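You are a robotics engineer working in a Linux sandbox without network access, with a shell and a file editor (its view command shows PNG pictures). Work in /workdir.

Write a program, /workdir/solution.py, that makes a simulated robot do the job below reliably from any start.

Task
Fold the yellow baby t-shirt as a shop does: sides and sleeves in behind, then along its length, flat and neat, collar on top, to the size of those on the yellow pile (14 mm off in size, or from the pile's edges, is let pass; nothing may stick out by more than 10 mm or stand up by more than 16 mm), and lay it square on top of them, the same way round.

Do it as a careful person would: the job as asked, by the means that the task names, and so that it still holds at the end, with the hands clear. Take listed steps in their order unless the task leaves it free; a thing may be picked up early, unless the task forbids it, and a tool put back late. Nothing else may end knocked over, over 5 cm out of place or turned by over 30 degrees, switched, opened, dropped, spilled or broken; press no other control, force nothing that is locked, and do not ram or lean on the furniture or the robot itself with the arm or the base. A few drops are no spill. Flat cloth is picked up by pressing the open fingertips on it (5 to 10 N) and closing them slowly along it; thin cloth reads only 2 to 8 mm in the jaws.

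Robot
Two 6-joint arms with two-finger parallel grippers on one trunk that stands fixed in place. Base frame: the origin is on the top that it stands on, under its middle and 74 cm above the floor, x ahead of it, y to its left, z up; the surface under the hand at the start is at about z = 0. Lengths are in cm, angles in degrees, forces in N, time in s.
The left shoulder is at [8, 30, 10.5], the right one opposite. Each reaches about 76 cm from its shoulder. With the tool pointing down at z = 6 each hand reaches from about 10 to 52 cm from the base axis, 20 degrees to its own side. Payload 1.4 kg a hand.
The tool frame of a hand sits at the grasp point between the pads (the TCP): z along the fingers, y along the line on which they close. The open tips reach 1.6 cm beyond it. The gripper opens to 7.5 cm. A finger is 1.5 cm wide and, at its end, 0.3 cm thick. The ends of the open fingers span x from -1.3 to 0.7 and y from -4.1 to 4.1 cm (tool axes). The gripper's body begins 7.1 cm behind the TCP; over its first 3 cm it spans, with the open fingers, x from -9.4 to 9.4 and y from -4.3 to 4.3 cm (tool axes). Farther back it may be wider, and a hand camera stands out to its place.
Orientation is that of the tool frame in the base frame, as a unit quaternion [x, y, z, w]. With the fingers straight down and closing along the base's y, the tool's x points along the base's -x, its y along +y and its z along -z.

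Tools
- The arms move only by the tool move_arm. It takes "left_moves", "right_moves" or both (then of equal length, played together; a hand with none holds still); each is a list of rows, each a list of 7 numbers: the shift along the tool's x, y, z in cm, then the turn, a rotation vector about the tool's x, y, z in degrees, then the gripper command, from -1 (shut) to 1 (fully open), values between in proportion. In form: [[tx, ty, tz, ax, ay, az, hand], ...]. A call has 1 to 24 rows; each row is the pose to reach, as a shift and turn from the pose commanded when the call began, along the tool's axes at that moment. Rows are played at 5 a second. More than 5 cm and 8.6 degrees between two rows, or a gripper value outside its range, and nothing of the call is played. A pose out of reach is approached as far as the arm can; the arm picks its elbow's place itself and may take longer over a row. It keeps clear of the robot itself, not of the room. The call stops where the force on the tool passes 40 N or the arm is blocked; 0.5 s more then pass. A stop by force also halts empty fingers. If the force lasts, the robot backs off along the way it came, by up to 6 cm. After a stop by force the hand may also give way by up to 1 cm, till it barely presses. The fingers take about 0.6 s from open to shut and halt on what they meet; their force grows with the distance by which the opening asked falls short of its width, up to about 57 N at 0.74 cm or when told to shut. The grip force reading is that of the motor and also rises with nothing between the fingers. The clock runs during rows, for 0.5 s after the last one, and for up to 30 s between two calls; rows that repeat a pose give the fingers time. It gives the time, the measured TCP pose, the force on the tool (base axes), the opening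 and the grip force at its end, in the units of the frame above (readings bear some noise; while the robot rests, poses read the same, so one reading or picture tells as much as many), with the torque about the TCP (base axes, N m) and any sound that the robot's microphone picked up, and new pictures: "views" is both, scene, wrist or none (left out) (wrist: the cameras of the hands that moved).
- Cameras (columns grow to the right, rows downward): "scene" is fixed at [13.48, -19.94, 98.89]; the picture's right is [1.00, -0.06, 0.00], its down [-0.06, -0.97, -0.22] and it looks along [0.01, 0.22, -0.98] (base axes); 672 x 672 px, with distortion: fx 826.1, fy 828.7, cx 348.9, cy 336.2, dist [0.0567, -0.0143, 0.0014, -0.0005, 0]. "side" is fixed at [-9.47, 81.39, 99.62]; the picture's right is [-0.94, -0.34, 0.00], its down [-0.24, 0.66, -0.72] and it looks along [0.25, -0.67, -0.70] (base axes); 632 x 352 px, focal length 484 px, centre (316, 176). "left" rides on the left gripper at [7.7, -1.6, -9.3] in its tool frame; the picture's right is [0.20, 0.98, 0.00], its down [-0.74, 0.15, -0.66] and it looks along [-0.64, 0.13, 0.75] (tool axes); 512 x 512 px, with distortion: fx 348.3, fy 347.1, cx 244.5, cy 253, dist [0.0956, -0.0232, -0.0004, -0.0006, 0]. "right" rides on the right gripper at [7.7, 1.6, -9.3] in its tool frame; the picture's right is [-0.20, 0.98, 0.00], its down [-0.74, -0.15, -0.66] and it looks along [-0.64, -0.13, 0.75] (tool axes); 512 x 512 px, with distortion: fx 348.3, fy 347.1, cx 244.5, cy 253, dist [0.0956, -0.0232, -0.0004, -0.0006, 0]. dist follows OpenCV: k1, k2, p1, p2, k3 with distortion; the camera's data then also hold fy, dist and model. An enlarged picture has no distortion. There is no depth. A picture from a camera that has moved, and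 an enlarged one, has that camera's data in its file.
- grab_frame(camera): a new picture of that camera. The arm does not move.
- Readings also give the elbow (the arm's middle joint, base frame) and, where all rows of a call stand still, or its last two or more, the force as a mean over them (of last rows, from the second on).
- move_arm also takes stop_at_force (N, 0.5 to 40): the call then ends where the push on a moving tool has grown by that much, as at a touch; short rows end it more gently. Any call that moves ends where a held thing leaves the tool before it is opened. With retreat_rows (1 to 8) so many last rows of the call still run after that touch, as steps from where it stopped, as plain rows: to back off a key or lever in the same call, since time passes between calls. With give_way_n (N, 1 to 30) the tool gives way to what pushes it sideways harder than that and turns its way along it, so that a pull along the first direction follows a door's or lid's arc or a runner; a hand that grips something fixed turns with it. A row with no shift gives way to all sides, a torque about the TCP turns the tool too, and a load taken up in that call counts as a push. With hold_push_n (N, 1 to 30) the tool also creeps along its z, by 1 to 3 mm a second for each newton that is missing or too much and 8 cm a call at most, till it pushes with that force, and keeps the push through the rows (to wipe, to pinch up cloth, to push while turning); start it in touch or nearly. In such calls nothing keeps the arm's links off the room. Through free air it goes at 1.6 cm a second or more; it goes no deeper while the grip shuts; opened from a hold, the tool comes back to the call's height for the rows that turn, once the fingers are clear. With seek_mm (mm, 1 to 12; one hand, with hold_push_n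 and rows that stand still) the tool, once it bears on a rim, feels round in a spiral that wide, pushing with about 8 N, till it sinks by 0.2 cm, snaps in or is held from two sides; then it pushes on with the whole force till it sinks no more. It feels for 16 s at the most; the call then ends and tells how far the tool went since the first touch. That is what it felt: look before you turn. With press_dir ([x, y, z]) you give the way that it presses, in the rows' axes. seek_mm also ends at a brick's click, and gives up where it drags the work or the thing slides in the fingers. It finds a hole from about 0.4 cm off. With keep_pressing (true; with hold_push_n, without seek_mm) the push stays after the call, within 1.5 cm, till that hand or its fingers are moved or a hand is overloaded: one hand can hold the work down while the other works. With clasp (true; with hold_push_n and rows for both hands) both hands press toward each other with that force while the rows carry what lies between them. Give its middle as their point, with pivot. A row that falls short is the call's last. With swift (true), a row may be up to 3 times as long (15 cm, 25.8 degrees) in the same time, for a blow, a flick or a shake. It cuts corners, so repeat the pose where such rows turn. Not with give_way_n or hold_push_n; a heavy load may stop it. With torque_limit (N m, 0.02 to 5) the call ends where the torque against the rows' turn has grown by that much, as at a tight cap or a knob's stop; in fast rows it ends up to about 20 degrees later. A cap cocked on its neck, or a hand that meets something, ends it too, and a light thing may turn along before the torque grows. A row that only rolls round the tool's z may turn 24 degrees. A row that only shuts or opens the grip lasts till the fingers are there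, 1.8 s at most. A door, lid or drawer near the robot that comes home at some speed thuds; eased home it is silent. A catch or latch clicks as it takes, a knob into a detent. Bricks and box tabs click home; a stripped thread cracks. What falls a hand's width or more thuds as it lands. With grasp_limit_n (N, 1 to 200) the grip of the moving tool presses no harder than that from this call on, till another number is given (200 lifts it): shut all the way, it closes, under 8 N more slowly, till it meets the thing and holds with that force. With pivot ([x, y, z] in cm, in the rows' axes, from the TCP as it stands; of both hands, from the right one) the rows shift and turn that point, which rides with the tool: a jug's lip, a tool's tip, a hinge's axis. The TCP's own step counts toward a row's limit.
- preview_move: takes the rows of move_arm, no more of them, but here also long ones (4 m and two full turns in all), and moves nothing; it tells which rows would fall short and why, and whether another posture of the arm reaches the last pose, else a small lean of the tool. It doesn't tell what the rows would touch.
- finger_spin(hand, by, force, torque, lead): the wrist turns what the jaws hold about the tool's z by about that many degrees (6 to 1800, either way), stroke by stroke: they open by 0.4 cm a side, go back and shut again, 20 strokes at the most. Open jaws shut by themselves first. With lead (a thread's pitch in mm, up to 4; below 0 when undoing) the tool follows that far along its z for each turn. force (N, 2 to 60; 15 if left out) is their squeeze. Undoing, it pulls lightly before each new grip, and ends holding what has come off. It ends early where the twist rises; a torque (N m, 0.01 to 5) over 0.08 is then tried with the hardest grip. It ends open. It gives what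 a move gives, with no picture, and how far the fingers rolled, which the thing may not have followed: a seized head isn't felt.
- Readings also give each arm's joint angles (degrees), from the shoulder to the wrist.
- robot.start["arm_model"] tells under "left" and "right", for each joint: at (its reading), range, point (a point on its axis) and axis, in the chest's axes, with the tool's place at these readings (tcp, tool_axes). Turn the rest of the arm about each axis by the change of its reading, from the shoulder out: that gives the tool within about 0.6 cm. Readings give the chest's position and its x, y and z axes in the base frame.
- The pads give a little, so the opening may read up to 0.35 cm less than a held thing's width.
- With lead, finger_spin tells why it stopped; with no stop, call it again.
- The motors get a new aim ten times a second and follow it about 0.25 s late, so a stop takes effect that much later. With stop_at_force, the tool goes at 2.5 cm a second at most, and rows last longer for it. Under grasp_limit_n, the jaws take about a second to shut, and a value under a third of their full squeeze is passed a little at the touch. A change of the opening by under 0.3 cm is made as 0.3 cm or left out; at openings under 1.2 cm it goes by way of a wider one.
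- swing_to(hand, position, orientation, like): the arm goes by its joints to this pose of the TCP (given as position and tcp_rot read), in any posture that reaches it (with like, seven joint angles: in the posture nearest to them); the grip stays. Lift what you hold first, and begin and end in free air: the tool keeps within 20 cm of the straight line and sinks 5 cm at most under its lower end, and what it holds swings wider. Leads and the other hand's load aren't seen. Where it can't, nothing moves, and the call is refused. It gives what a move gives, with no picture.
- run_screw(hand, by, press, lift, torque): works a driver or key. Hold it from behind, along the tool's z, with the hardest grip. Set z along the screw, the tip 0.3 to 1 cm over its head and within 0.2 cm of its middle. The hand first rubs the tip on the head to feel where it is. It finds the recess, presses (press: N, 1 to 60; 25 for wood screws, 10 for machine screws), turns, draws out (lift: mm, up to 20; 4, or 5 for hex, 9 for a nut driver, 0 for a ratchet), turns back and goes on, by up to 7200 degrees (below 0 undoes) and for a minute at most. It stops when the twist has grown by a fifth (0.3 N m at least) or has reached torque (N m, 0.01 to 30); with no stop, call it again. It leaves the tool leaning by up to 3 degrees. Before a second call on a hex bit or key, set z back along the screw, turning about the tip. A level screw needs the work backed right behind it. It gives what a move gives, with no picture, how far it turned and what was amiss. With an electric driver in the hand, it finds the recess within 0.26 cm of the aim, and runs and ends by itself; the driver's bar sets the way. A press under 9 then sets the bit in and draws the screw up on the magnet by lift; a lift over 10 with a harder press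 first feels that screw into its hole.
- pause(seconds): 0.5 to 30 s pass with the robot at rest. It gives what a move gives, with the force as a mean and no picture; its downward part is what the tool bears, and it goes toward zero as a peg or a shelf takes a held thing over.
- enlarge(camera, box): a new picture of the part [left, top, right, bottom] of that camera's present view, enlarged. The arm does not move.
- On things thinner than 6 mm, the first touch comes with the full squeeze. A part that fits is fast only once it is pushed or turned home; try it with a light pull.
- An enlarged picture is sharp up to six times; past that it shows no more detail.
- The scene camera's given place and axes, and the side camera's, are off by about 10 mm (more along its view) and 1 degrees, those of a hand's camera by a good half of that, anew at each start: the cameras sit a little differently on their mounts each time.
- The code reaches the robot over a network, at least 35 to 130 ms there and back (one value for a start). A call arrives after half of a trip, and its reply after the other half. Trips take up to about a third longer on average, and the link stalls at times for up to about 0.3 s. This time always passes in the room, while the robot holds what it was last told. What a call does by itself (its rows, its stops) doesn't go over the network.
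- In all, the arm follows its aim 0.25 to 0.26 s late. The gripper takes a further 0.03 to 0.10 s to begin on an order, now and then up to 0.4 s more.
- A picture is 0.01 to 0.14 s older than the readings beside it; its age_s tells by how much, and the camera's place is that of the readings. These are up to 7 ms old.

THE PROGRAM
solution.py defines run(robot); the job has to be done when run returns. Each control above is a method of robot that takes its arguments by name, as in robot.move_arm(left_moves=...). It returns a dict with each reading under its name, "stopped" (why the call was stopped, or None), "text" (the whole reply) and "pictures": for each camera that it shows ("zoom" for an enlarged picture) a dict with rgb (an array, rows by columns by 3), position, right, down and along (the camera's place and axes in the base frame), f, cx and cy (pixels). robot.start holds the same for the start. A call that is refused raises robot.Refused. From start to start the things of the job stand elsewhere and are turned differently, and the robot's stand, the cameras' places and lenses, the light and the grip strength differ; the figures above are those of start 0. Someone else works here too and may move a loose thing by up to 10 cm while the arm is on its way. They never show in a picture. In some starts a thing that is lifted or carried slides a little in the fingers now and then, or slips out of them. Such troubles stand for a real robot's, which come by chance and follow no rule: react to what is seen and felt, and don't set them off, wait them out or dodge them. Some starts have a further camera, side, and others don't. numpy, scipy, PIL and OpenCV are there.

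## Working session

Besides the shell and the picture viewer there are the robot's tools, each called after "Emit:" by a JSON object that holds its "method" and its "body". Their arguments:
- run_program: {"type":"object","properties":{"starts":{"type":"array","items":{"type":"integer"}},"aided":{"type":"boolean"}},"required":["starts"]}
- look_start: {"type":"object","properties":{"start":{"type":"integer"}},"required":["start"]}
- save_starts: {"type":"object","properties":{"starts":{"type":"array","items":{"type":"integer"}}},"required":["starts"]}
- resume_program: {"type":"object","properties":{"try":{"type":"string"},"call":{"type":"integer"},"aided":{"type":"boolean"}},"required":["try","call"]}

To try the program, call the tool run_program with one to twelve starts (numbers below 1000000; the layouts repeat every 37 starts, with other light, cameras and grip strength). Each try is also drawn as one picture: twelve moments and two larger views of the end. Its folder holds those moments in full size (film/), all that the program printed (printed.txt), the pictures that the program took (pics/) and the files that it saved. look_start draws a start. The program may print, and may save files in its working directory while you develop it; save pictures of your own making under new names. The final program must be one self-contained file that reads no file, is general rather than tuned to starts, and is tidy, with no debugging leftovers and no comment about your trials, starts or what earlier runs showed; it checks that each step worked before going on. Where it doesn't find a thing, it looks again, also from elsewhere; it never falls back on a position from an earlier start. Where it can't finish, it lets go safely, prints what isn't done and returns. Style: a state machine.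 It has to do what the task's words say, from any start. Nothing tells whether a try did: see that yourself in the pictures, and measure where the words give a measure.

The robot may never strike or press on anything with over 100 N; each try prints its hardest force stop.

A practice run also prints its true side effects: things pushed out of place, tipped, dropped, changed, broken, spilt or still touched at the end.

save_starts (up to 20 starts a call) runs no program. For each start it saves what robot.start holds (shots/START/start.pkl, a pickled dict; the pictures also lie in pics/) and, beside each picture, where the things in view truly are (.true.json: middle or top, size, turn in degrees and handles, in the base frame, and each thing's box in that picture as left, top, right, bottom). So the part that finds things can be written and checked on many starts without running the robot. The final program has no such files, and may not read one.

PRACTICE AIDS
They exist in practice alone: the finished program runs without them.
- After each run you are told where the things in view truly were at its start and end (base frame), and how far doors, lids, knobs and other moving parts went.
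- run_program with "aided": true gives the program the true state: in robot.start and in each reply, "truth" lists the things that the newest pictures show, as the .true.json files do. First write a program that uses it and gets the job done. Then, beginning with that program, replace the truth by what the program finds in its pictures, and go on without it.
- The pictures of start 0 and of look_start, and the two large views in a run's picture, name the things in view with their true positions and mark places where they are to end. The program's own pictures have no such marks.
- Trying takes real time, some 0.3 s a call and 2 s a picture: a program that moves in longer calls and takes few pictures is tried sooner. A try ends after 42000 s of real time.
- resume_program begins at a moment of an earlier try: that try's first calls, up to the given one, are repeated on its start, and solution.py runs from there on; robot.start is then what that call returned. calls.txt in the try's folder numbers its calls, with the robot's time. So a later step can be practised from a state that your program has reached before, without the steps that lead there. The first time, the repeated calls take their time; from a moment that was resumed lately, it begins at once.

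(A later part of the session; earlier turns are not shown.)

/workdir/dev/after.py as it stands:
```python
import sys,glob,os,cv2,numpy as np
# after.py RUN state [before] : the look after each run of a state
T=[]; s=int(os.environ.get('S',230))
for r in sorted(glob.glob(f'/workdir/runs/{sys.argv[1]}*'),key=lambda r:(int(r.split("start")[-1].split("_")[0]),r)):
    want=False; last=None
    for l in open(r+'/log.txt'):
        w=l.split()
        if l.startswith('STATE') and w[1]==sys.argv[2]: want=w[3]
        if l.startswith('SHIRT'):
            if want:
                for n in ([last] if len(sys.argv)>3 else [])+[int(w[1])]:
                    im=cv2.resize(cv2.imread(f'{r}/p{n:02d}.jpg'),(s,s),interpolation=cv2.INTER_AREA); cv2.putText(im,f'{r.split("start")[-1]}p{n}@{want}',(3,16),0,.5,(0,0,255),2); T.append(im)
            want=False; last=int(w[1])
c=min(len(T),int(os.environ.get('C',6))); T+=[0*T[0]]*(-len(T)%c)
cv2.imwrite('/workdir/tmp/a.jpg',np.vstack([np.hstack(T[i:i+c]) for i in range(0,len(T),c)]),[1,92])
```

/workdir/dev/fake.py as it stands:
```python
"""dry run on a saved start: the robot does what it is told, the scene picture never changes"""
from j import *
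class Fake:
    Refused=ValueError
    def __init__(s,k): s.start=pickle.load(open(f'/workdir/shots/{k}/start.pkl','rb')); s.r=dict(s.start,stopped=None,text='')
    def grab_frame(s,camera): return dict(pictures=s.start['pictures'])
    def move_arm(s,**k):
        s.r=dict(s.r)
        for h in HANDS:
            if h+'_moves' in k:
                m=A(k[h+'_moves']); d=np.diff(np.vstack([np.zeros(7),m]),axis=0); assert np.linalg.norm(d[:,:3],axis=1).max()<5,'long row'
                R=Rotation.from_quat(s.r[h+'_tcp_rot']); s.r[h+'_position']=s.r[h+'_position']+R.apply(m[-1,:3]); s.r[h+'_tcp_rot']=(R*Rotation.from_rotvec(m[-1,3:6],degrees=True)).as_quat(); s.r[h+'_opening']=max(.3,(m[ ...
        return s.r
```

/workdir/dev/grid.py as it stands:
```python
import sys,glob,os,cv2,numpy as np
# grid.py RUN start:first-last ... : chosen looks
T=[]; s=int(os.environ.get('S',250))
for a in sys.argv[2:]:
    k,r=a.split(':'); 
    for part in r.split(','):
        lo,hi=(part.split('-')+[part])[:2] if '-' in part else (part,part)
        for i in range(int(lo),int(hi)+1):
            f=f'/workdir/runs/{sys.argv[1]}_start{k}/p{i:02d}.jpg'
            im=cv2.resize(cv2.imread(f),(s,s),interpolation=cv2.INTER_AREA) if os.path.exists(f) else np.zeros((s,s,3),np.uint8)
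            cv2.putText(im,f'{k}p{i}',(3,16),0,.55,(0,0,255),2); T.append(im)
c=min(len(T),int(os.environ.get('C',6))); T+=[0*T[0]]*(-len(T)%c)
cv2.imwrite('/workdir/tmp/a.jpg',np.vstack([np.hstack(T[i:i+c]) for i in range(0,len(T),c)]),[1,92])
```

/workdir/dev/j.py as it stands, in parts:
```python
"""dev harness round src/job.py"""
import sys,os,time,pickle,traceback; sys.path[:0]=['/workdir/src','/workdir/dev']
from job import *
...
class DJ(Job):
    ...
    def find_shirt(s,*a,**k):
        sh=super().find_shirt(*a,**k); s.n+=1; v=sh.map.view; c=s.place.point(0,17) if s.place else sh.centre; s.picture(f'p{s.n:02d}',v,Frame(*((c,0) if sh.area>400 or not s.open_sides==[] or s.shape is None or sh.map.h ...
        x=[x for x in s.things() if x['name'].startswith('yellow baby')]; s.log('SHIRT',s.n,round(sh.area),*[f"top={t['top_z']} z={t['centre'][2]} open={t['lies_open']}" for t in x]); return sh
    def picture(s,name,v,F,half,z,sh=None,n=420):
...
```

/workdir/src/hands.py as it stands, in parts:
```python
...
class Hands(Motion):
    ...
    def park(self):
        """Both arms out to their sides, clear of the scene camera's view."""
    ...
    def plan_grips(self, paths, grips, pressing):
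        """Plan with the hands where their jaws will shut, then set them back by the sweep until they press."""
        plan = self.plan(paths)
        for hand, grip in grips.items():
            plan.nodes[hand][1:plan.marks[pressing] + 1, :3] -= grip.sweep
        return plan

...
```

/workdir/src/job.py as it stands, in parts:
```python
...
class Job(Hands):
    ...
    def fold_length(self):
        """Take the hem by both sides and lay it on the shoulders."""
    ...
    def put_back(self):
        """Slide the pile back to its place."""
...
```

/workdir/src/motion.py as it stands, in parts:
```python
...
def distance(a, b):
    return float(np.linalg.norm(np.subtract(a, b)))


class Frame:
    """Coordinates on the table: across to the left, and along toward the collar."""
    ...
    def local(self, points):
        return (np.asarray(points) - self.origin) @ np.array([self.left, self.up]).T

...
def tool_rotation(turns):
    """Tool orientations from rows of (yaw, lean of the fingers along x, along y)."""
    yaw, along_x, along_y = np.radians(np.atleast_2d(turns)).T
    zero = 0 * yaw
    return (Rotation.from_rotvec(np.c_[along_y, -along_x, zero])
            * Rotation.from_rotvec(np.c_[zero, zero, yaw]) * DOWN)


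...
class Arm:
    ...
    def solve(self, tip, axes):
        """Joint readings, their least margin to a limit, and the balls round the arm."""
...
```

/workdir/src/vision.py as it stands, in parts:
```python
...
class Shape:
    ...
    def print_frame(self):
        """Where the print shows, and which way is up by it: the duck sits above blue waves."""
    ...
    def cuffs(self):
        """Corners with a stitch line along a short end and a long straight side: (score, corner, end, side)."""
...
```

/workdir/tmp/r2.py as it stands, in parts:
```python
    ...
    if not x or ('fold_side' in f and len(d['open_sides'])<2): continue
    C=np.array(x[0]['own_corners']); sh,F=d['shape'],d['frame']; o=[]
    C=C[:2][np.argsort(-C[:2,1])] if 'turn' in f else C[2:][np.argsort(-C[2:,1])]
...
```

View /workdir/tmp/a.jpg

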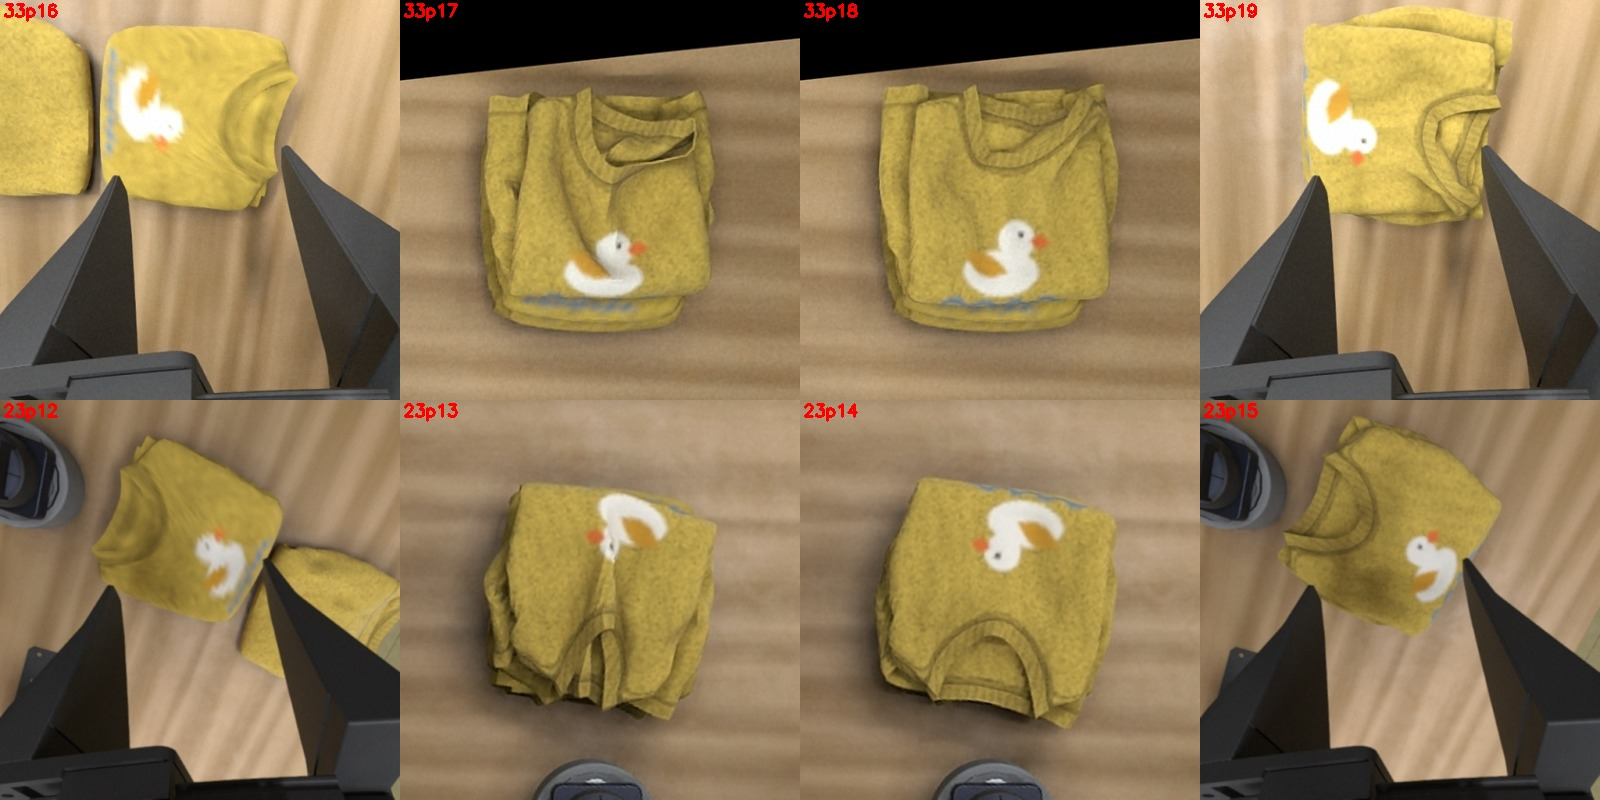

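```bash
cd /workdir && sed -n '/STATE fold_length call 117/,/STATE fold_length call 131/p' runs/113_start28/log.txt | cut -c1-260; echo; sed -n '/STATE fold_length call 135/,/STATE fold_length call 138/p' runs/113_start31/log.txt | cut -c1-200; echo; sed -n '/STATE put_back call 168/,/STATE put_back call 177/p' runs/113_start23/log.txt | cut -c1-200; echo; sed -n '/STATE fetch_pile call 138/,/STATE stack/p' runs/113_start33/log.txt | grep -v plan | cut -c1-200; grep -h "NOTE cal" runs/113_start{28,31,27}/log.txt
```

```text
STATE fold_length call 117
  plan cost=1 clash=-2.0
  #118 t=281 w=782 |r [ 14.9 -50.1  13.9] d=[-0.1 -0.1 -0.1] [-66.   9.  -2.] o=2.62 f=-2.0
SHIRT 8 506 top=3.1 z=0.8 open=0.54
  plan cost=62 clash=0.1
  #121 t=292 w=795 |r [11.5 -9.4  3.4] d=[-0.   0.1  0.1] [181.  -0.  28.] o=3.41 f=1.7 |l [11.2  4.2  3.4] d=[-0.   0.1  0.1] [  1.   0. -28.] o=3.39 f=-0.2
  plan cost=54 clash=0.1
  #123 t=295 w=802 |l [11.3  4.1  1.1] d=[ 0.  -0.   0.7] [  1.   0. -28.] o=3.39 f=10.9 |r [11.5 -9.4  1. ] d=[0.  0.2 0.6] [181.  -0.  28.] o=3.41 f=11.9
  #124 t=296 w=811 |l [11.2  2.9  1.3] d=[-0.   0.2 -0.1] [  1.   0. -28.] o=3.39 f=-0.9 |r [11.4 -8.2  1.2] d=[-0.  -0.1 -0.2] [181.  -0.  28.] o=3.41 f=-0.3
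  #125 t=298 w=823 |l [11.5  2.3  1.1] d=[ 0.3 -0.3  0.5] [  1.   0. -28.] o=0.31 f=4.7 |r [11.5 -7.8  1. ] d=[0.1 0.3 0.5] [181.  -0.  28.] o=0.51 f=1.3
PINCH calls 2 ('l', 0.31) ('r', 0.51)
DETOUR ['left hand out of reach, approached as far as the arm can: row 6 (row 6: joint 6 at its end (1 is at the shoulder); short by 0.3 cm and 8.0 degrees)']
DETOUR ['left hand out of reach, approached as far as the arm can: row 2 (row 2: joint 6 at its end (1 is at the shoulder); short by 0.3 cm and 6.0 degrees)']
DETOUR ['left hand out of reach, approached as far as the arm can: row 2 (row 2: joint 6 at its end (1 is at the shoulder); short by 0.2 cm and 5.0 degrees)']
  #130 t=308 w=910 |l [37.6  4.2  7.1] d=[-0.1  0.8  0.6] [125. -29. -65.] o=0.29 f=1.1 |r [38.  -7.3  6.5] d=[0.1 0.  0. ] [31. -1. 55.] o=0.35 f=0.0
TROUBLE a pose is out of reach
  #131 t=309 w=916 |l [37.7  4.2  7.1] d=[-0.1  0.8  0.6] [125. -29. -65.] o=3.98 f=0.0 |r [37.9 -7.3  6.5] d=[-0.  0.  0.] [31. -1. 55.] o=3.96 f=0.2
STATE fold_length call 131

STATE fold_length call 135
  plan cost=1 clash=-1.5
  #136 t=339 w=1111 |l [15.4 50.6 13.7] d=[ 0.4  0.6 -0.3] [66.  9.  2.] o=2.59 f=-2.7
SHIRT 14 526 top=2.6 z=0.7 open=0.55
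  plan cost=80 clash=1.1
TROUBLE no clear path for the arms
  #138 t=342 w=1117 |l [15.4 50.6 13.7] d=[ 0.4  0.6 -0.3] [66.  9.  2.] o=4.0 f=0.6 |r [ 14.8 -50.4  14.1] d=[-0.2 -0.4  0.1] [-66.   9.  -2.] o=4.03 f=0.9
STATE fold_length call 138

STATE put_back call 168
  plan cost=42 clash=-0.1
  #171 t=448 w=1555 |l [24.2 31.8 12.8] d=[-0.1 -0.1 -0.2] [29.  0.  0.] o=7.5 f=-4.2
  plan cost=2 clash=-1.7
  #172 t=453 w=1559 |l [15.  49.9 14. ] d=[-0.  -0.1 -0. ] [66.  1.  2.] o=7.5 f=-2.9 |r [ 15.  -50.1  13.9] d=[-0.  -0.1 -0.1] [-36.  17.  -2.] o=7.46 f=2.0
  plan cost=1 clash=-2.2
  #174 t=456 w=1563 |l [29.3 33.9 18.7] d=[ 0.   0.1 -0. ] [138.  24. -14.] o=7.5 f=1.3
OVER [24. 32.] [31.2 32.9 32.6]
  plan cost=1 clash=-2.0
  #175 t=459 w=1565 |l [28.4 22.4 18.6] d=[ 0.1  0.  -0.1] [108.  14. -25.] o=7.5 f=-3.7
OVER [24. 23.] [29.6 20.5 32.7]
  plan cost=0 clash=-1.6
  #176 t=461 w=1567 |l [24.4 15.  19.5] d=[ 0.2 -0.  -0.2] [ 88.   4. -28.] o=7.5 f=1.5
OVER [22. 16.] [24.8 12.9 33.6]
  plan cost=0 clash=-1.4
  #177 t=462 w=1569 |l [24.6 15.5 19.5] d=[ 0.  -0.  -0.2] [ 88.   4. -28.] o=7.5 f=-1.6
OVER [21. 17.] [25.  13.3 33.6]
PILE [21.9 14.5] 181 ([21.9, 16.9, 5.0], 172.0)
STATE put_back call 177

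STATE fetch_pile call 138
PILE [ 30.6 -34.9] 333 ([30.6, -34.7, 5.0], -27.0)
  #141 t=367 w=1072 |r [37.4  1.5 12.9] d=[-0.   0.  -0.1] [-49.   8.   8.] o=7.51 f=-2.7
  #142 t=372 w=1076 |r [ 14.7 -50.2  14.1] d=[-0.3 -0.2  0.1] [-51.   9. -10.] o=7.51 f=2.5
PILE [37.9 -2.7] 344
STATE fetch_pile call 143
PILE [37.9 -2.7] 344
  #145 t=382 w=1090 |l [38.1 -2.7  6.6] d=[0. 0. 0.] [-101.    0.   -3.] o=7.51 f=2.9
TROUBLE stopped in row 24 (left hand): the force on the tool passed its limit at 40 N (the readings are from after the stop); the commanded pose is now the measured one
  #146 t=383 w=1092 |l [37.9 -2.6  6.5] d=[-0.2  0.1 -0.1] [-101.    0.   -3.] o=4.0 f=0.4 |r [ 14.7 -50.1  14.1] d=[-0.3 -0.1  0.1] [-51.   9. -10.] o=4.0 f=0.0
STATE fetch_pile call 146
  #147 t=389 w=1098 |l [14.6 50.2 14.3] d=[-0.4  0.2  0.3] [-9.  9.  2.] o=4.0 f=3.0
PILE [38.3 -2.9] 344
  #151 t=402 w=1116 |l [37.1  1.5 12.7] d=[-0.   0.1 -0.3] [-77.   8.  -8.] o=7.51 f=-1.8
  #152 t=406 w=1119 |l [15.1 50.  14. ] d=[ 0.1 -0.  -0. ] [-24.   9.   2.] o=7.51 f=1.2
PILE [37.4 -1.5] 341
STATE fetch_pile call 153
PILE [37.4 -1.5] 341
  #156 t=419 w=1141 |l [37.6  1.6 12.9] d=[-0.   0.1 -0.1] [16.  8. -8.] o=7.51 f=-3.4
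  #157 t=424 w=1145 |l [14.9 50.3 13.9] d=[-0.1  0.3 -0.1] [66.  1.  2.] o=7.51 f=-1.6
  #159 t=428 w=1151 |r [37.2 -2.  19.8] d=[-0.2 -0.2  0.2] [-78.  -1.  28.] o=7.51 f=-3.8
OVER [38.  0.] [36.9 -0.3 32.7]
PILE [36.8  0.7] 344 ([36.5, 0.5, 5.0], -13.0)
STATE fetch_pile call 159
  #160 t=433 w=1155 |r [ 14.9 -50.   14. ] d=[-0.1  0.   0. ] [-66.   9. -10.] o=7.51 f=2.6
PILE [36.9  0.1] 348
  #163 t=444 w=1171 |l [39.1 -0.2 12.7] d=[ 0.1  0.1 -0.3] [55.  0. -8.] o=7.51 f=-3.5
  #164 t=448 w=1175 |l [15.2 50.1 14.1] d=[0.2 0.1 0.1] [51.  9.  2.] o=7.51 f=3.5
PILE [37.6 -0.3] 359
STATE fetch_pile call 165
PILE [37.6 -0.3] 359
STATE stack call 166
NOTE cal l [ 0.   0.   0.2  3.2 -0.3 -0.2 -0.1 -0.  -0. ] 11 12
NOTE cal r [-0.  -0.   0.  -0.3 -1.  -0.4 -0.1  0.1 -0.1] 11 12
NOTE cal l [ 0.3 -0.1 -0.2  1.8  0.5 -1.5 -0.1 -0.1 -0.1] 9 12
NOTE cal r [ 0.9  0.   0.6  5.2 -0.2 -1.6 -0.2  0.1 -0.1] 9 12
NOTE cal l [-0.1  0.1 -0.3 -2.4 -0.3 -1.3 -0.  -0.1 -0. ] 11 12
NOTE cal r [ 0.   0.1  0.1  0.8 -1.  -0.5 -0.   0.  -0. ] 12 12
```

```bash
cd /workdir && S=260 C=6 python3 dev/grid.py 113 23:16-18 17:8-13 26:13-21
```

```text
(no output)
```

View /workdir/tmp/a.jpg

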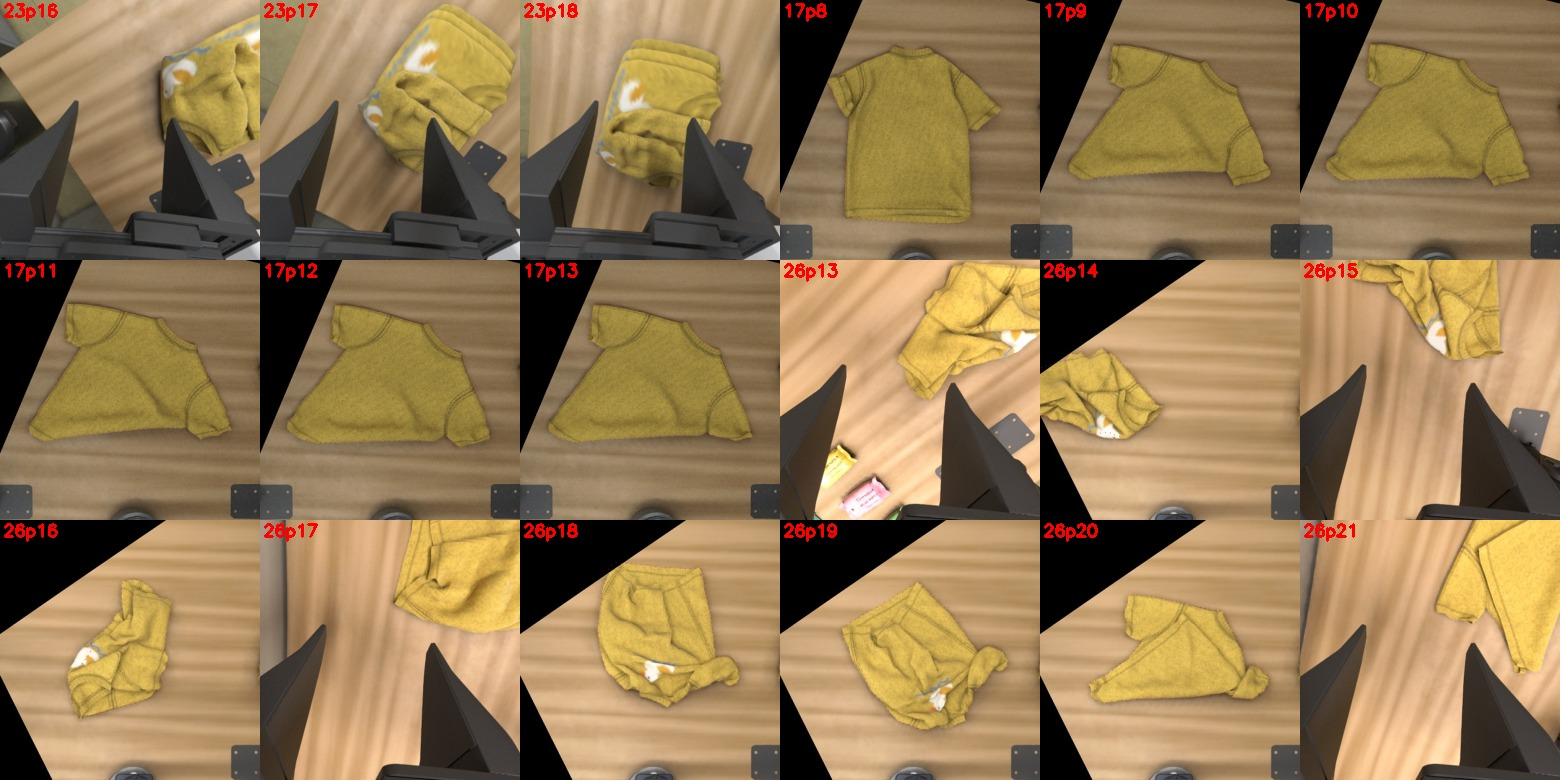

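```bash
cd /workdir && cat > tmp/ld.py <<'EOF'
import sys; sys.path.insert(0,'/workdir/dev')
from fake import *
class Halt(Exception): pass
def load(name):
    k=int(name.split('start')[1].split('/')[0].split('_')[0]); r=Fake(k); b=DJ(r,name); r.r=dict(b.reading,stopped=None,text=''); return b
def nodes(p,every=1):
    for h,n in p.nodes.items(): print(h,f'cost {p.cost:.0f} clash {p.clash:.1f}',*[str(x.round().astype(int).tolist()).replace(' ','') for x in n[::every]])
EOF
cat > tmp/c15.py <<'EOF'
from ld import *
for n in('113_start23/put_back_168','112_start22/put_back_187','113_start33/put_back_200'):
    b=load(n); print(n,{h:b.aim[h].round() for h in HANDS}); b.find_pile=lambda **k:0; b.play=lambda p,**k:nodes(p); b.put_back()
EOF
cd tmp/dry && PYTHONPATH=$PYTHONPATH:/workdir/tmp python3 ../c15.py
```

```text
113_start23/put_back_168 {'left': array([ 15.,  50.,  14., -24.,   1.,  10.]), 'right': array([ 18.,  -2.,  21., -58., -10.,  26.])}
left cost 42 clash -0.1 [15,50,14,-24,1,10] [20,48,14,-21,1,9] [24,46,14,-18,1,8] [28,42,14,-15,1,7] [31,37,14,-12,1,6] [32,32,14,-9,0,5] [33,26,13,-6,0,4] [33,20,13,-3,0,-4] [31,14,13,0,0,-5] [28,9,13,3,-8,-14] [23,4,13,6,-16,-15] [18,0,13,24,-24,-24] [18,0,9,9,-24,-8] [18,0,5,9,-32,-8] [18,4,5,12,-16,0] [19,9,5,14,0,0] [20,13,5,16,0,0] [21,17,5,18,0,0] [22,22,5,21,0,0] [23,26,5,23,0,0] [24,30,5,25,0,0] [25,35,5,28,0,0] [24,32,5,29,0,0] [24,32,9,29,0,0] [24,32,13,29,0,0]
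112_start22/put_back_187 {'left': array([15., 50., 14., 66.,  9.,  2.]), 'right': array([ 19.,  -1.,  19., -58., -10.,  26.])}
left cost 44 clash -0.0 [15,50,14,66,9,2] [20,48,14,59,8,2] [25,45,14,52,7,1] [29,41,14,45,6,1] [31,36,14,38,5,1] [33,29,14,31,4,1] [33,23,13,24,4,1] [32,16,13,17,3,-7] [29,10,13,25,-6,-16] [24,5,13,34,-15,-16] [18,0,13,42,-24,-24] [18,0,9,12,-24,-8] [18,0,5,12,-16,-8] [20,5,5,-8,-16,0] [21,9,5,-12,0,0] [23,13,5,-16,0,0] [24,17,5,-21,0,0] [26,21,5,-25,0,0] [28,25,5,-29,0,0] [29,30,5,-34,0,0] [31,34,5,-38,0,0] [30,31,5,-41,0,0] [30,31,9,-41,0,0] [30,31,13,-41,0,0]
113_start33/put_back_200 {'left': array([15., 50., 14., 66.,  9.,  2.]), 'right': array([ 38.,  -2.,  19., -78.,  -1.,  28.])}
right cost 8 clash -2.6 [38,-2,19,-78,-1,28] [38,-2,17,-73,0,29] [38,-1,16,-67,0,22] [38,-1,14,-62,8,15] [38,0,13,-57,8,8] [38,0,9,-57,0,8] [38,0,5,-57,0,0] [37,-5,5,-61,0,0] [36,-10,5,-65,0,0] [35,-15,5,-70,0,0] [34,-19,5,-74,0,0] [33,-24,5,-78,0,0] [31,-29,5,-82,0,0] [30,-34,5,-87,0,0] [31,-31,5,-89,0,0] [31,-31,9,-89,0,0] [31,-31,13,-89,8,0]
```

```bash
cd /workdir
cat > tmp/c15.py <<'EOF'
from ld import *
import hands,job
b=load('113_start28/fold_length_131'); print(b.reading['left_joint angles'],b.model['left'].range.tolist())
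b=load('113_start28/fold_length_117'); b.park()
d=pickle.load(open('/workdir/runs/113_start28/fold_length_131.pkl','rb')); b.find_shirt=lambda *a:d['shape']
def take(paths,grips,shape,thin=True):
    p=b.plan_grips(paths,grips,3); print(p.cost,p.clash,p.marks)
    for k in range(p.marks[0],p.marks[-1]+1):
        print(k,*[str(p.nodes[h][k].round().astype(int)).ljust(34)+str(b.arm[h].solve(p.nodes[h][k,:3],tool_rotation(p.nodes[h][k,3:]).as_matrix())[0][0,3:].round().astype(int)).ljust(18) for h in HANDS])
    raise Halt
b.take=take
try: b.fold_length()
except Halt: pass
EOF
cd tmp/dry && PYTHONPATH=$PYTHONPATH:/workdir/tmp python3 ../c15.py
```

```text
[13.0, 37.1, 0.0, 100.7, 68.9, 21.7, 117.2] [[-148.0, 173.0], [-88.0, 118.0], [2.0, 175.0], [-88.0, 88.0], [2.0, 178.0], [-118.0, 118.0]]
61.62493972400089 0.13614753677247027 [10, 12, 13, 14, 15, 17, 19, 21, 23, 25, 26, 28]
10 [ 11   4   9  16  -8 -32]         [39 67 77]         [ 11 -10   9 166   0   0]         [ 72  91 -79]     
11 [ 11   4   6   1   0 -30]         [32 78 68]         [ 11 -10   6 166   0  14]         [ 56  90 -80]     
12 [ 11   4   3   1   0 -28]         [27 79 69]         [ 11 -10   3 181   0  28]         [ 41  87 -97]     
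13 [ 11   4   3   1   0 -28]         [27 79 69]         [ 11 -10   3 181   0  28]         [ 41  87 -97]     
14 [ 11   4   0   1   0 -28]         [18 79 69]         [ 11 -10   0 181   0  28]         [ 32  87 -97]     
15 [ 11   3   1   1   0 -28]         [19 80 70]         [ 11  -8   1 181   0  20]         [ 37  89 -95]     
16 [ 13   3   3  19   1 -41]         [ 8 70 83]         [ 13  -8   3 163  -1  33]         [ 33  83 -83]     
17 [ 14   3   6  37  -7 -55]         [-4 49 97]         [ 14  -8   6 145  -1  47]         [ 30  72 -72]     
18 [ 18   3   8  55  -7 -55]         [  5  44 107]      [ 18  -8   8 127  -1  55]         [ 26  54 -67]     
19 [ 21   3   9  58  -7 -55]         [ 14  41 102]      [ 21  -8   9 109  -1  55]         [ 30  48 -59]     
20 [ 26   3  10  76 -15 -55]         [ 28  34 107]      [26 -8 10 91 -1 55]               [ 32  43 -50]     
21 [ 30   3  10  94 -23 -63]         [ 41  23 110]      [30 -8 10 73 -1 55]               [ 36  41 -39]     
22 [ 34   3   9  97 -23 -63]         [ 46  24 108]      [34 -7  9 55 -1 55]               [ 36  39 -26]     
23 [ 37   3   7 115 -31 -63]         [ 70  23 110]      [37 -7  7 37 -1 55]               [ 38  38 -12]     
24 [ 39   3   5 193  -7 -79]         [ -29   16 -113]   [39 -7  5 19 -1 55]               [35 38  3]        
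25 [ 40   3   3 211   1 -63]         [  -7   35 -107]   [40 -7  3  1 -1 55]               [32 37 19]        
26 [ 40   6   3 211   9 -55]         [  -4   46 -110]   [40 -9  3  1 -1 55]               [38 37 13]        
27 [ 40   6   6 211  17 -47]         [   2   59 -109]   [ 40 -10   6   1  -1  47]         [49 45 13]        
28 [ 40   7   9 211  17 -30]         [  26   75 -110]   [ 40 -11   9   1  -1  38]         [60 53 14]        
```

```bash
cd /workdir && python3 - <<'EOF'
import cv2,numpy as np
T=[]
for k,p,s in((17,6,1),(17,8,0),(17,8,1),(20,4,0),(20,6,0),(20,6,1),(20,8,0),(26,6,1),(26,10,0),(26,10,1),(27,6,0),(23,4,0)):
    im=cv2.imread(f'runs/113_start{k}/p{p:02d}.jpg'); c=im[70:240,(230 if s else 20):(400 if s else 190)]; c=cv2.resize(c[:,::-1] if s else c,(260,260),interpolation=cv2.INTER_CUBIC); cv2.putText(c,f'{k}p{p}{"LR"[s]}',(3,16),0,.55,(0,0,255),2); T.append(c)
cv2.imwrite('tmp/a.jpg',np.vstack([np.hstack(T[:6]),np.hstack(T[6:])]))
EOF
sed -n '/STATE turn_over call 119/,/STATE look_over call 129/p' runs/113_start26/log.txt | cut -c1-200; S=260 python3 dev/after.py 113_start20 spread; cp tmp/a.jpg tmp/b.jpg; python3 - <<'EOF'
import cv2,numpy as np
T=[]
for k,p,s in((17,6,1),(17,8,0),(17,8,1),(20,4,0),(20,6,0),(20,6,1),(20,8,0),(26,6,1),(26,10,0),(26,10,1),(27,6,0),(23,4,0)):
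    im=cv2.imread(f'/workdir/runs/113_start{k}/p{p:02d}.jpg'); c=im[70:240,(230 if s else 20):(400 if s else 190)]; c=cv2.resize(c[:,::-1] if s else c,(260,260),interpolation=cv2.INTER_CUBIC); cv2.putText(c,f'{k}p{p}{"LR"[s]}',(3,16),0,.55,(0,0,255),2); T.append(c)
for k,p in((20,3),(20,5),(20,7),(17,7),(33,4),(27,5)): c=cv2.resize(cv2.imread(f'/workdir/runs/113_start{k}/p{p:02d}.jpg'),(260,260),interpolation=cv2.INTER_AREA); cv2.putText(c,f'{k}p{p}',(3,16),0,.55,(0,0,255),2); T.append(c)
cv2.imwrite('/workdir/tmp/a.jpg',np.vstack([np.hstack(T[:6]),np.hstack(T[6:12]),np.hstack(T[12:])]))
EOF
```

```text
STATE turn_over call 119
  plan cost=17 clash=-1.2
  #121 t=314 w=916 |l [43.1 13.7  1.9] d=[ 0.   0.3 -0.3] [-90.   0.   0.] o=4.0 f=-0.3 |r [43.1 -9.9  1.9] d=[ 0.  -0.2 -0.3] [90.  0.  8.] o=4.05 f=1.7
REG left [0.3 0.6] 1.0
OFFSET left [-0.32 -0.57]
REG right [ 0.6 -2.4] 0.5
OFFSET right [0. 0.]
  plan cost=11 clash=-1.2
  #123 t=318 w=939 |l [42.9 12.6  0.2] d=[ 0.2 -0.   1. ] [-90.   0.   0.] o=4.0 f=7.6 |r [43.3 -9.6  0.3] d=[ 0.2 -0.1  1.1] [90.  0.  8.] o=4.05 f=7.6
  #124 t=318 w=945 |l [42.4 12.7  0.2] d=[0.6 0.1 1. ] [-90.   0.   0.] o=0.16 f=4.0 |r [42.6 -9.5  0.4] d=[ 0.6 -0.   1.2] [90.  0.  8.] o=0.19 f=5.3
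PINCH calls 1 ('l', 0.16) ('r', 0.19)
  #127 t=332 w=1009 |l [12.4 12.4  1.3] d=[0.2 0.1 0.1] [-90.   2.   0.] o=0.16 f=0.4 |r [ 12.5 -12.1   1.1] d=[ 0.  -0.2 -0.1] [90. -6.  8.] o=0.16 f=0.3
  #128 t=333 w=1015 |l [12.4 12.4  1.3] d=[0.2 0.1 0.1] [-90.   2.   0.] o=1.94 f=0.5 |r [ 12.5 -12.1   1.1] d=[ 0.  -0.2 -0.1] [90. -6.  8.] o=1.97 f=0.2
  #129 t=335 w=1025 |l [10.6 12.8  7.1] d=[ 0.1  0.6 -0.1] [-90.  -1.   0.] o=1.94 f=-4.0 |r [ 10.8 -12.4   6.9] d=[ 0.1 -0.5 -0.3] [90. -9.  8.] o=1.97 f=-1.6
STATE look_over call 129
```

View /workdir/tmp/a.jpg

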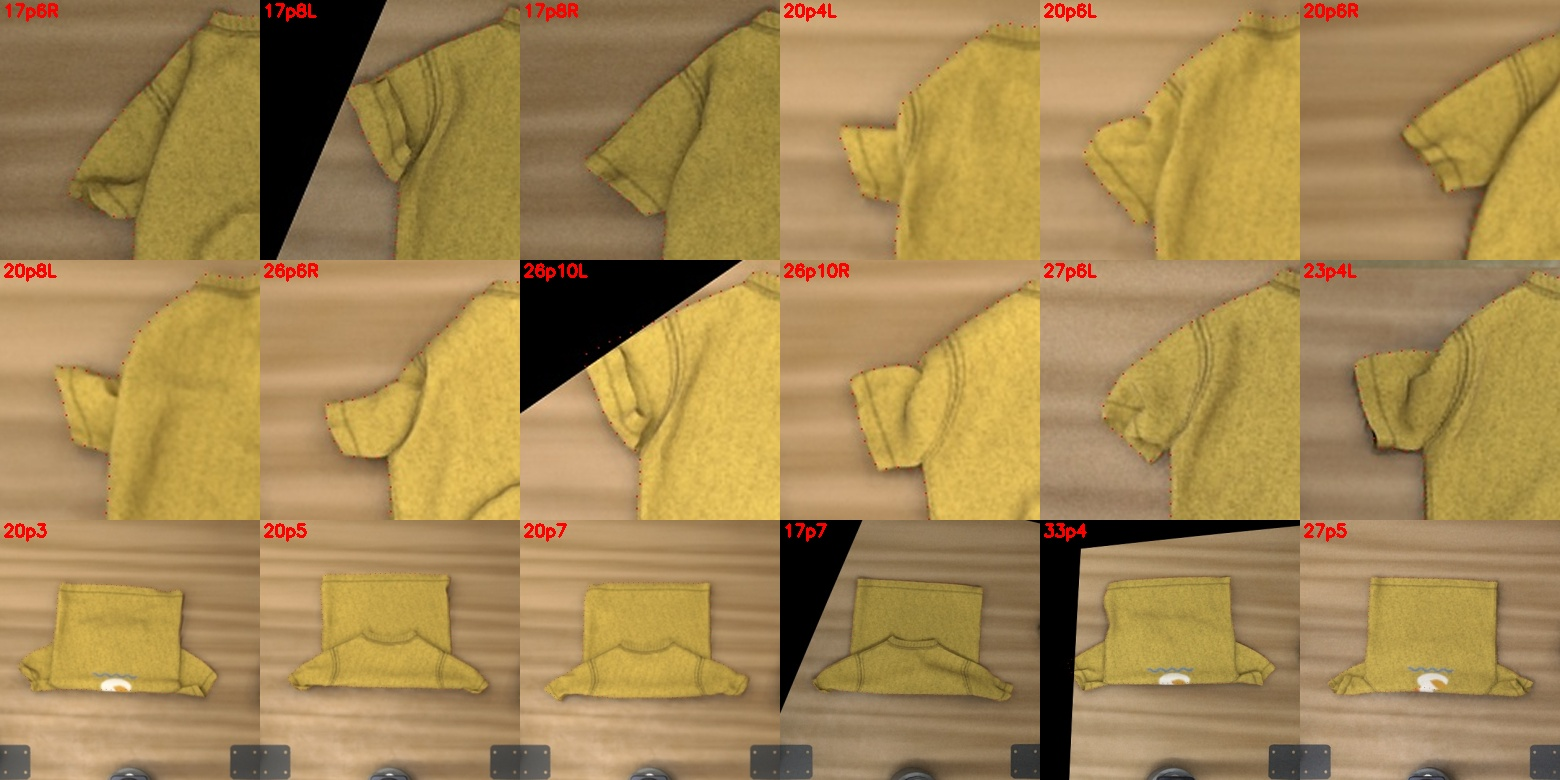

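```bash
cd /workdir && cat > tmp/c16.py <<'EOF'
from ld import *
import glob,itertools
if not os.path.exists('/workdir/tmp/cuffs2.pkl'):
    D=[]
    for f in sorted(glob.glob('/workdir/runs/*/spread_*.pkl')):
        try: d=pickle.load(open(f,'rb'))
        except Exception: continue
        t=d.get('truth'); t=[] if not t else t['things'] if isinstance(t,dict) else t; x=[x for x in t if x['name'].startswith('yellow baby')]
        if not x or d.get('shape') is None: continue
        sh=d['shape']; D.append((f[14:-4],A(x[0]['own_corners'])[:,:2],sh.cuffs(),sh.print_frame() or Frame(sh.centre,180),sh.outline,sh.area))
    pickle.dump(D,open('/workdir/tmp/cuffs2.pkl','wb'))
D=pickle.load(open('/workdir/tmp/cuffs2.pkl','rb')); print(len(D))
def old(C,F,O):
    return [max(C,key=lambda c:(c[0]+.1)*np.exp((s*F.local(c[1])[0]-(s*F.local(O)[:,0]).max())/4)) for s in(1,-1)]
def new(b0,tau):
    return lambda C,F,O:max(itertools.combinations(C,2),key=lambda p:(p[0][0]+b0)*(p[1][0]+b0)*np.exp(distance(p[0][1],p[1][1])/tau))
def ok(p,T):
    d=A([[distance(c[1],t) for t in T[2:]] for c in p]); return min(max(d[0,0],d[1,1]),max(d[0,1],d[1,0]))<5
for n,f in [('old',old)]+[((b0,tau),new(b0,tau)) for b0 in(.1,.3,.6) for tau in(2,4,8)]:
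    R=[(d[0],ok(f(d[2],d[3],d[4]),d[1]),d[5]<400) for d in D]; print(n,sum(r[1] for r in R if r[2]),sum(r[2] for r in R),sum(r[1] for r in R if not r[2]),sum(not r[2] for r in R))
for d in D:
    if not ok(new(.1,4)(d[2],d[3],d[4]),d[1]) or not ok(old(*d[2:5]),d[1]):
        C=sorted(d[2],key=lambda c:-c[0]); kind=lambda c:'hhcc'[int(np.argmin(np.linalg.norm(d[1]-c[1],axis=1)))] if np.linalg.norm(d[1]-c[1],axis=1).min()<5 else '-'
        print(d[0].replace('_start',' ').replace('/spread_','@'),round(d[5]),'old',''.join(map(kind,old(*d[2:5]))),'new',''.join(map(kind,new(.1,4)(*d[2:5]))),*[kind(c)+'%.1f'%c[0] for c in C[:6]])
EOF
cd tmp/dry && PYTHONPATH=$PYTHONPATH:/workdir/tmp python3 ../c16.py | head -75
```

```text
173
old 0 60 58 113
(0.1, 2) 0 60 54 113
(0.1, 4) 0 60 57 113
(0.1, 8) 0 60 54 113
(0.3, 2) 0 60 53 113
(0.3, 4) 0 60 55 113
(0.3, 8) 0 60 58 113
(0.6, 2) 0 60 51 113
(0.6, 4) 0 60 55 113
(0.6, 8) 0 60 58 113
080 0@13 334 old c- new c- c1.2 -1.1 c0.9 c0.4 -0.4 -0.4
080 0@34 796 old c- new c- c1.2 -1.2 -0.4 h0.4 -0.4 -0.2
080 0@84 636 old cc new hc h0.4 c0.3 h0.2 c0.2 h0.2 c0.1
080 0@9 316 old c- new c- c1.2 -1.2 -0.3 -0.2 c0.2 c0.1
080 17@12 327 old c- new c- c1.2 -1.2 c0.7 -0.4 -0.3 c0.2
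080 17@8 315 old c- new c- c1.2 -1.1 -0.2 -0.2 c0.2 c0.2
080 20@12 326 old c- new c- c1.2 -1.1 c0.4 -0.4 c0.3 -0.2
080 20@8 321 old c- new -- -1.2 -0.3 -0.3 c0.3 c0.2 c0.2
080 23@4 313 old c- new c- c1.2 -1.2 -0.2 c0.2 c0.1 c0.1
080 23@8 326 old c- new c- c1.2 -1.0 -0.9 -0.3 c0.1 -0.1
080 26@11 375 old c- new c- c1.2 -1.2 -0.4 -0.3 -0.2 c0.2
080 26@7 329 old c- new c- c1.2 -1.2 c0.6 -0.2 c0.2 -0.2
080 27@11 334 old c- new c- c1.2 -1.2 c0.4 -0.3 -0.2 -0.2
080 27@32 629 old hc new hc c0.4 h0.4 -0.2 c0.2 h0.1 -0.1
080 27@36 604 old cc new ch c0.4 h0.3 h0.2 c0.1 c0.1 c0.1
080 27@7 313 old c- new -c -1.2 c1.2 c0.5 -0.4 c0.2 c0.1
080 28@11 326 old c- new c- c1.2 -1.2 -0.7 -0.2 c0.2 c0.1
080 28@7 314 old c- new c- c1.2 -1.0 -0.3 c0.3 -0.2 c0.2
080 31@11 324 old c- new c- -1.2 c0.7 -0.4 c0.2 c0.2 -0.2
080 31@15 336 old c- new c- c1.2 -1.2 c0.2 -0.2 -0.2 c0.2
080 33@100 637 old ch new cc -1.2 c1.2 -1.1 -0.4 -0.3 c0.2
080 33@11 343 old c- new c- c1.2 -1.2 c0.5 c0.4 c0.4 -0.4
080 33@111 666 old -h new -h -1.2 -1.2 c1.2 -1.2 -0.3 c0.3
080 33@33 734 old ch new ch c1.2 h0.6 -0.4 h0.3 c0.1 -0.1
080 33@37 641 old ch new ch -0.4 c0.4 h0.4 h0.1 -0.1 -0.1
080 33@48 663 old ch new cc c1.2 c1.2 -1.2 h0.5 h0.5 -0.4
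080 33@52 655 old ch new cc c1.2 c1.2 -1.1 h0.5 -0.4 -0.4
080 33@63 677 old ch new cc c1.2 c1.2 -1.2 -0.4 -0.4 -0.3
080 33@7 325 old c- new -c -1.2 c1.2 -0.2 c0.2 -0.2 -0.2
080 33@74 680 old ch new cc -1.2 c1.2 -1.2 c0.5 -0.4 -0.3
080 33@85 646 old ch new cc c1.2 c1.2 -1.1 -0.4 -0.4 -0.3
080 33@96 647 old ch new cc -1.2 c1.2 -1.2 -0.4 c0.3 -0.3
080 36@101 627 old cc new ch -0.3 h0.3 c0.2 c0.1 c0.1 -0.1
080 36@11 320 old c- new -- -1.2 c1.2 -1.2 -0.2 c0.2 c0.1
080 36@111 566 old cc new ch c0.3 -0.3 -0.2 h0.1 c0.1 c0.1
080 36@121 674 old cc new ch h0.4 h0.4 c0.2 -0.2 c0.1 h0.1
080 36@31 805 old cc new hc c1.2 -0.4 c0.3 c0.3 c0.3 h0.2
080 36@51 525 old cc new ch c0.5 c0.4 c0.3 h0.2 c0.2 c0.1
080 36@61 613 old cc new hc c0.2 c0.1 h0.1 c0.1 h0.1 c0.1
080 36@7 310 old c- new c- -1.0 c0.9 c0.6 -0.2 c0.2 -0.1
080 36@71 677 old cc new ch h0.4 h0.4 c0.3 -0.2 c0.1 c0.1
080 36@91 680 old cc new ch h0.4 h0.4 -0.3 c0.2 -0.2 c0.1
086 20@100 538 old ch new ch c0.4 h0.4 h0.3 -0.2 h0.2 c0.2
086 20@104 560 old c- new ch c1.2 -0.4 h0.2 -0.2 c0.2 h0.2
086 20@108 529 old ch new ch c1.2 h0.3 c0.2 h0.2 h0.2 c0.1
086 20@118 377 old ch new ch h0.3 h0.2 h0.2 -0.1 c0.1 h0.1
086 20@128 389 old ch new ch h0.6 h0.3 -0.2 c0.1 -0.1 h0.1
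086 20@13 328 old c- new c- c1.2 -0.6 -0.4 -0.3 -0.2 c0.2
086 20@138 403 old ch new ch h0.3 -0.2 h0.2 h0.2 c0.1 -0.0
086 20@148 386 old ch new ch c1.2 h0.4 h0.2 h0.2 h0.1 -0.1
086 20@158 402 old c- new c- h1.2 -0.2 -0.2 h0.2 h0.1 h0.1
086 20@168 414 old ch new ch h1.2 -0.4 -0.3 h0.2 c0.2 h0.2
086 20@44 869 old cc new hc c1.2 c0.6 -0.5 h0.4 -0.4 h0.4
086 20@65 585 old cc new ch h1.0 -0.9 c0.9 -0.4 c0.3 c0.3
086 20@86 307 old -h new -h h0.3 c0.2 -0.2 h0.2 -0.1 c0.1
086 20@9 321 old c- new -- -1.1 -0.3 c0.3 c0.2 -0.2 c0.2
086 20@96 562 old c- new ch c1.2 -0.6 h0.3 -0.2 h0.2 -0.2
086 21@109 869 old cc new hc c1.2 c0.6 -0.4 h0.4 -0.4 h0.4
086 21@12 320 old c- new c- c1.2 -1.2 -0.5 c0.2 c0.2 c0.1
086 21@131 816 old c- new ch c0.6 -0.4 -0.4 h0.4 h0.4 c0.3
086 21@35 860 old cc new hc c1.2 -0.6 c0.4 -0.4 -0.4 c0.3
086 21@57 822 old hc new hc h1.2 c1.0 -0.4 -0.4 -0.3 -0.3
086 21@61 813 old hc new hc h1.2 c1.2 -0.4 -0.4 h0.4 -0.4
086 21@65 815 old cc new hc -1.2 c1.2 -0.6 h0.4 -0.4 -0.3Exception ignored on flushing sys.stdout:
BrokenPipeError: [Errno 32] Broken pipe
```

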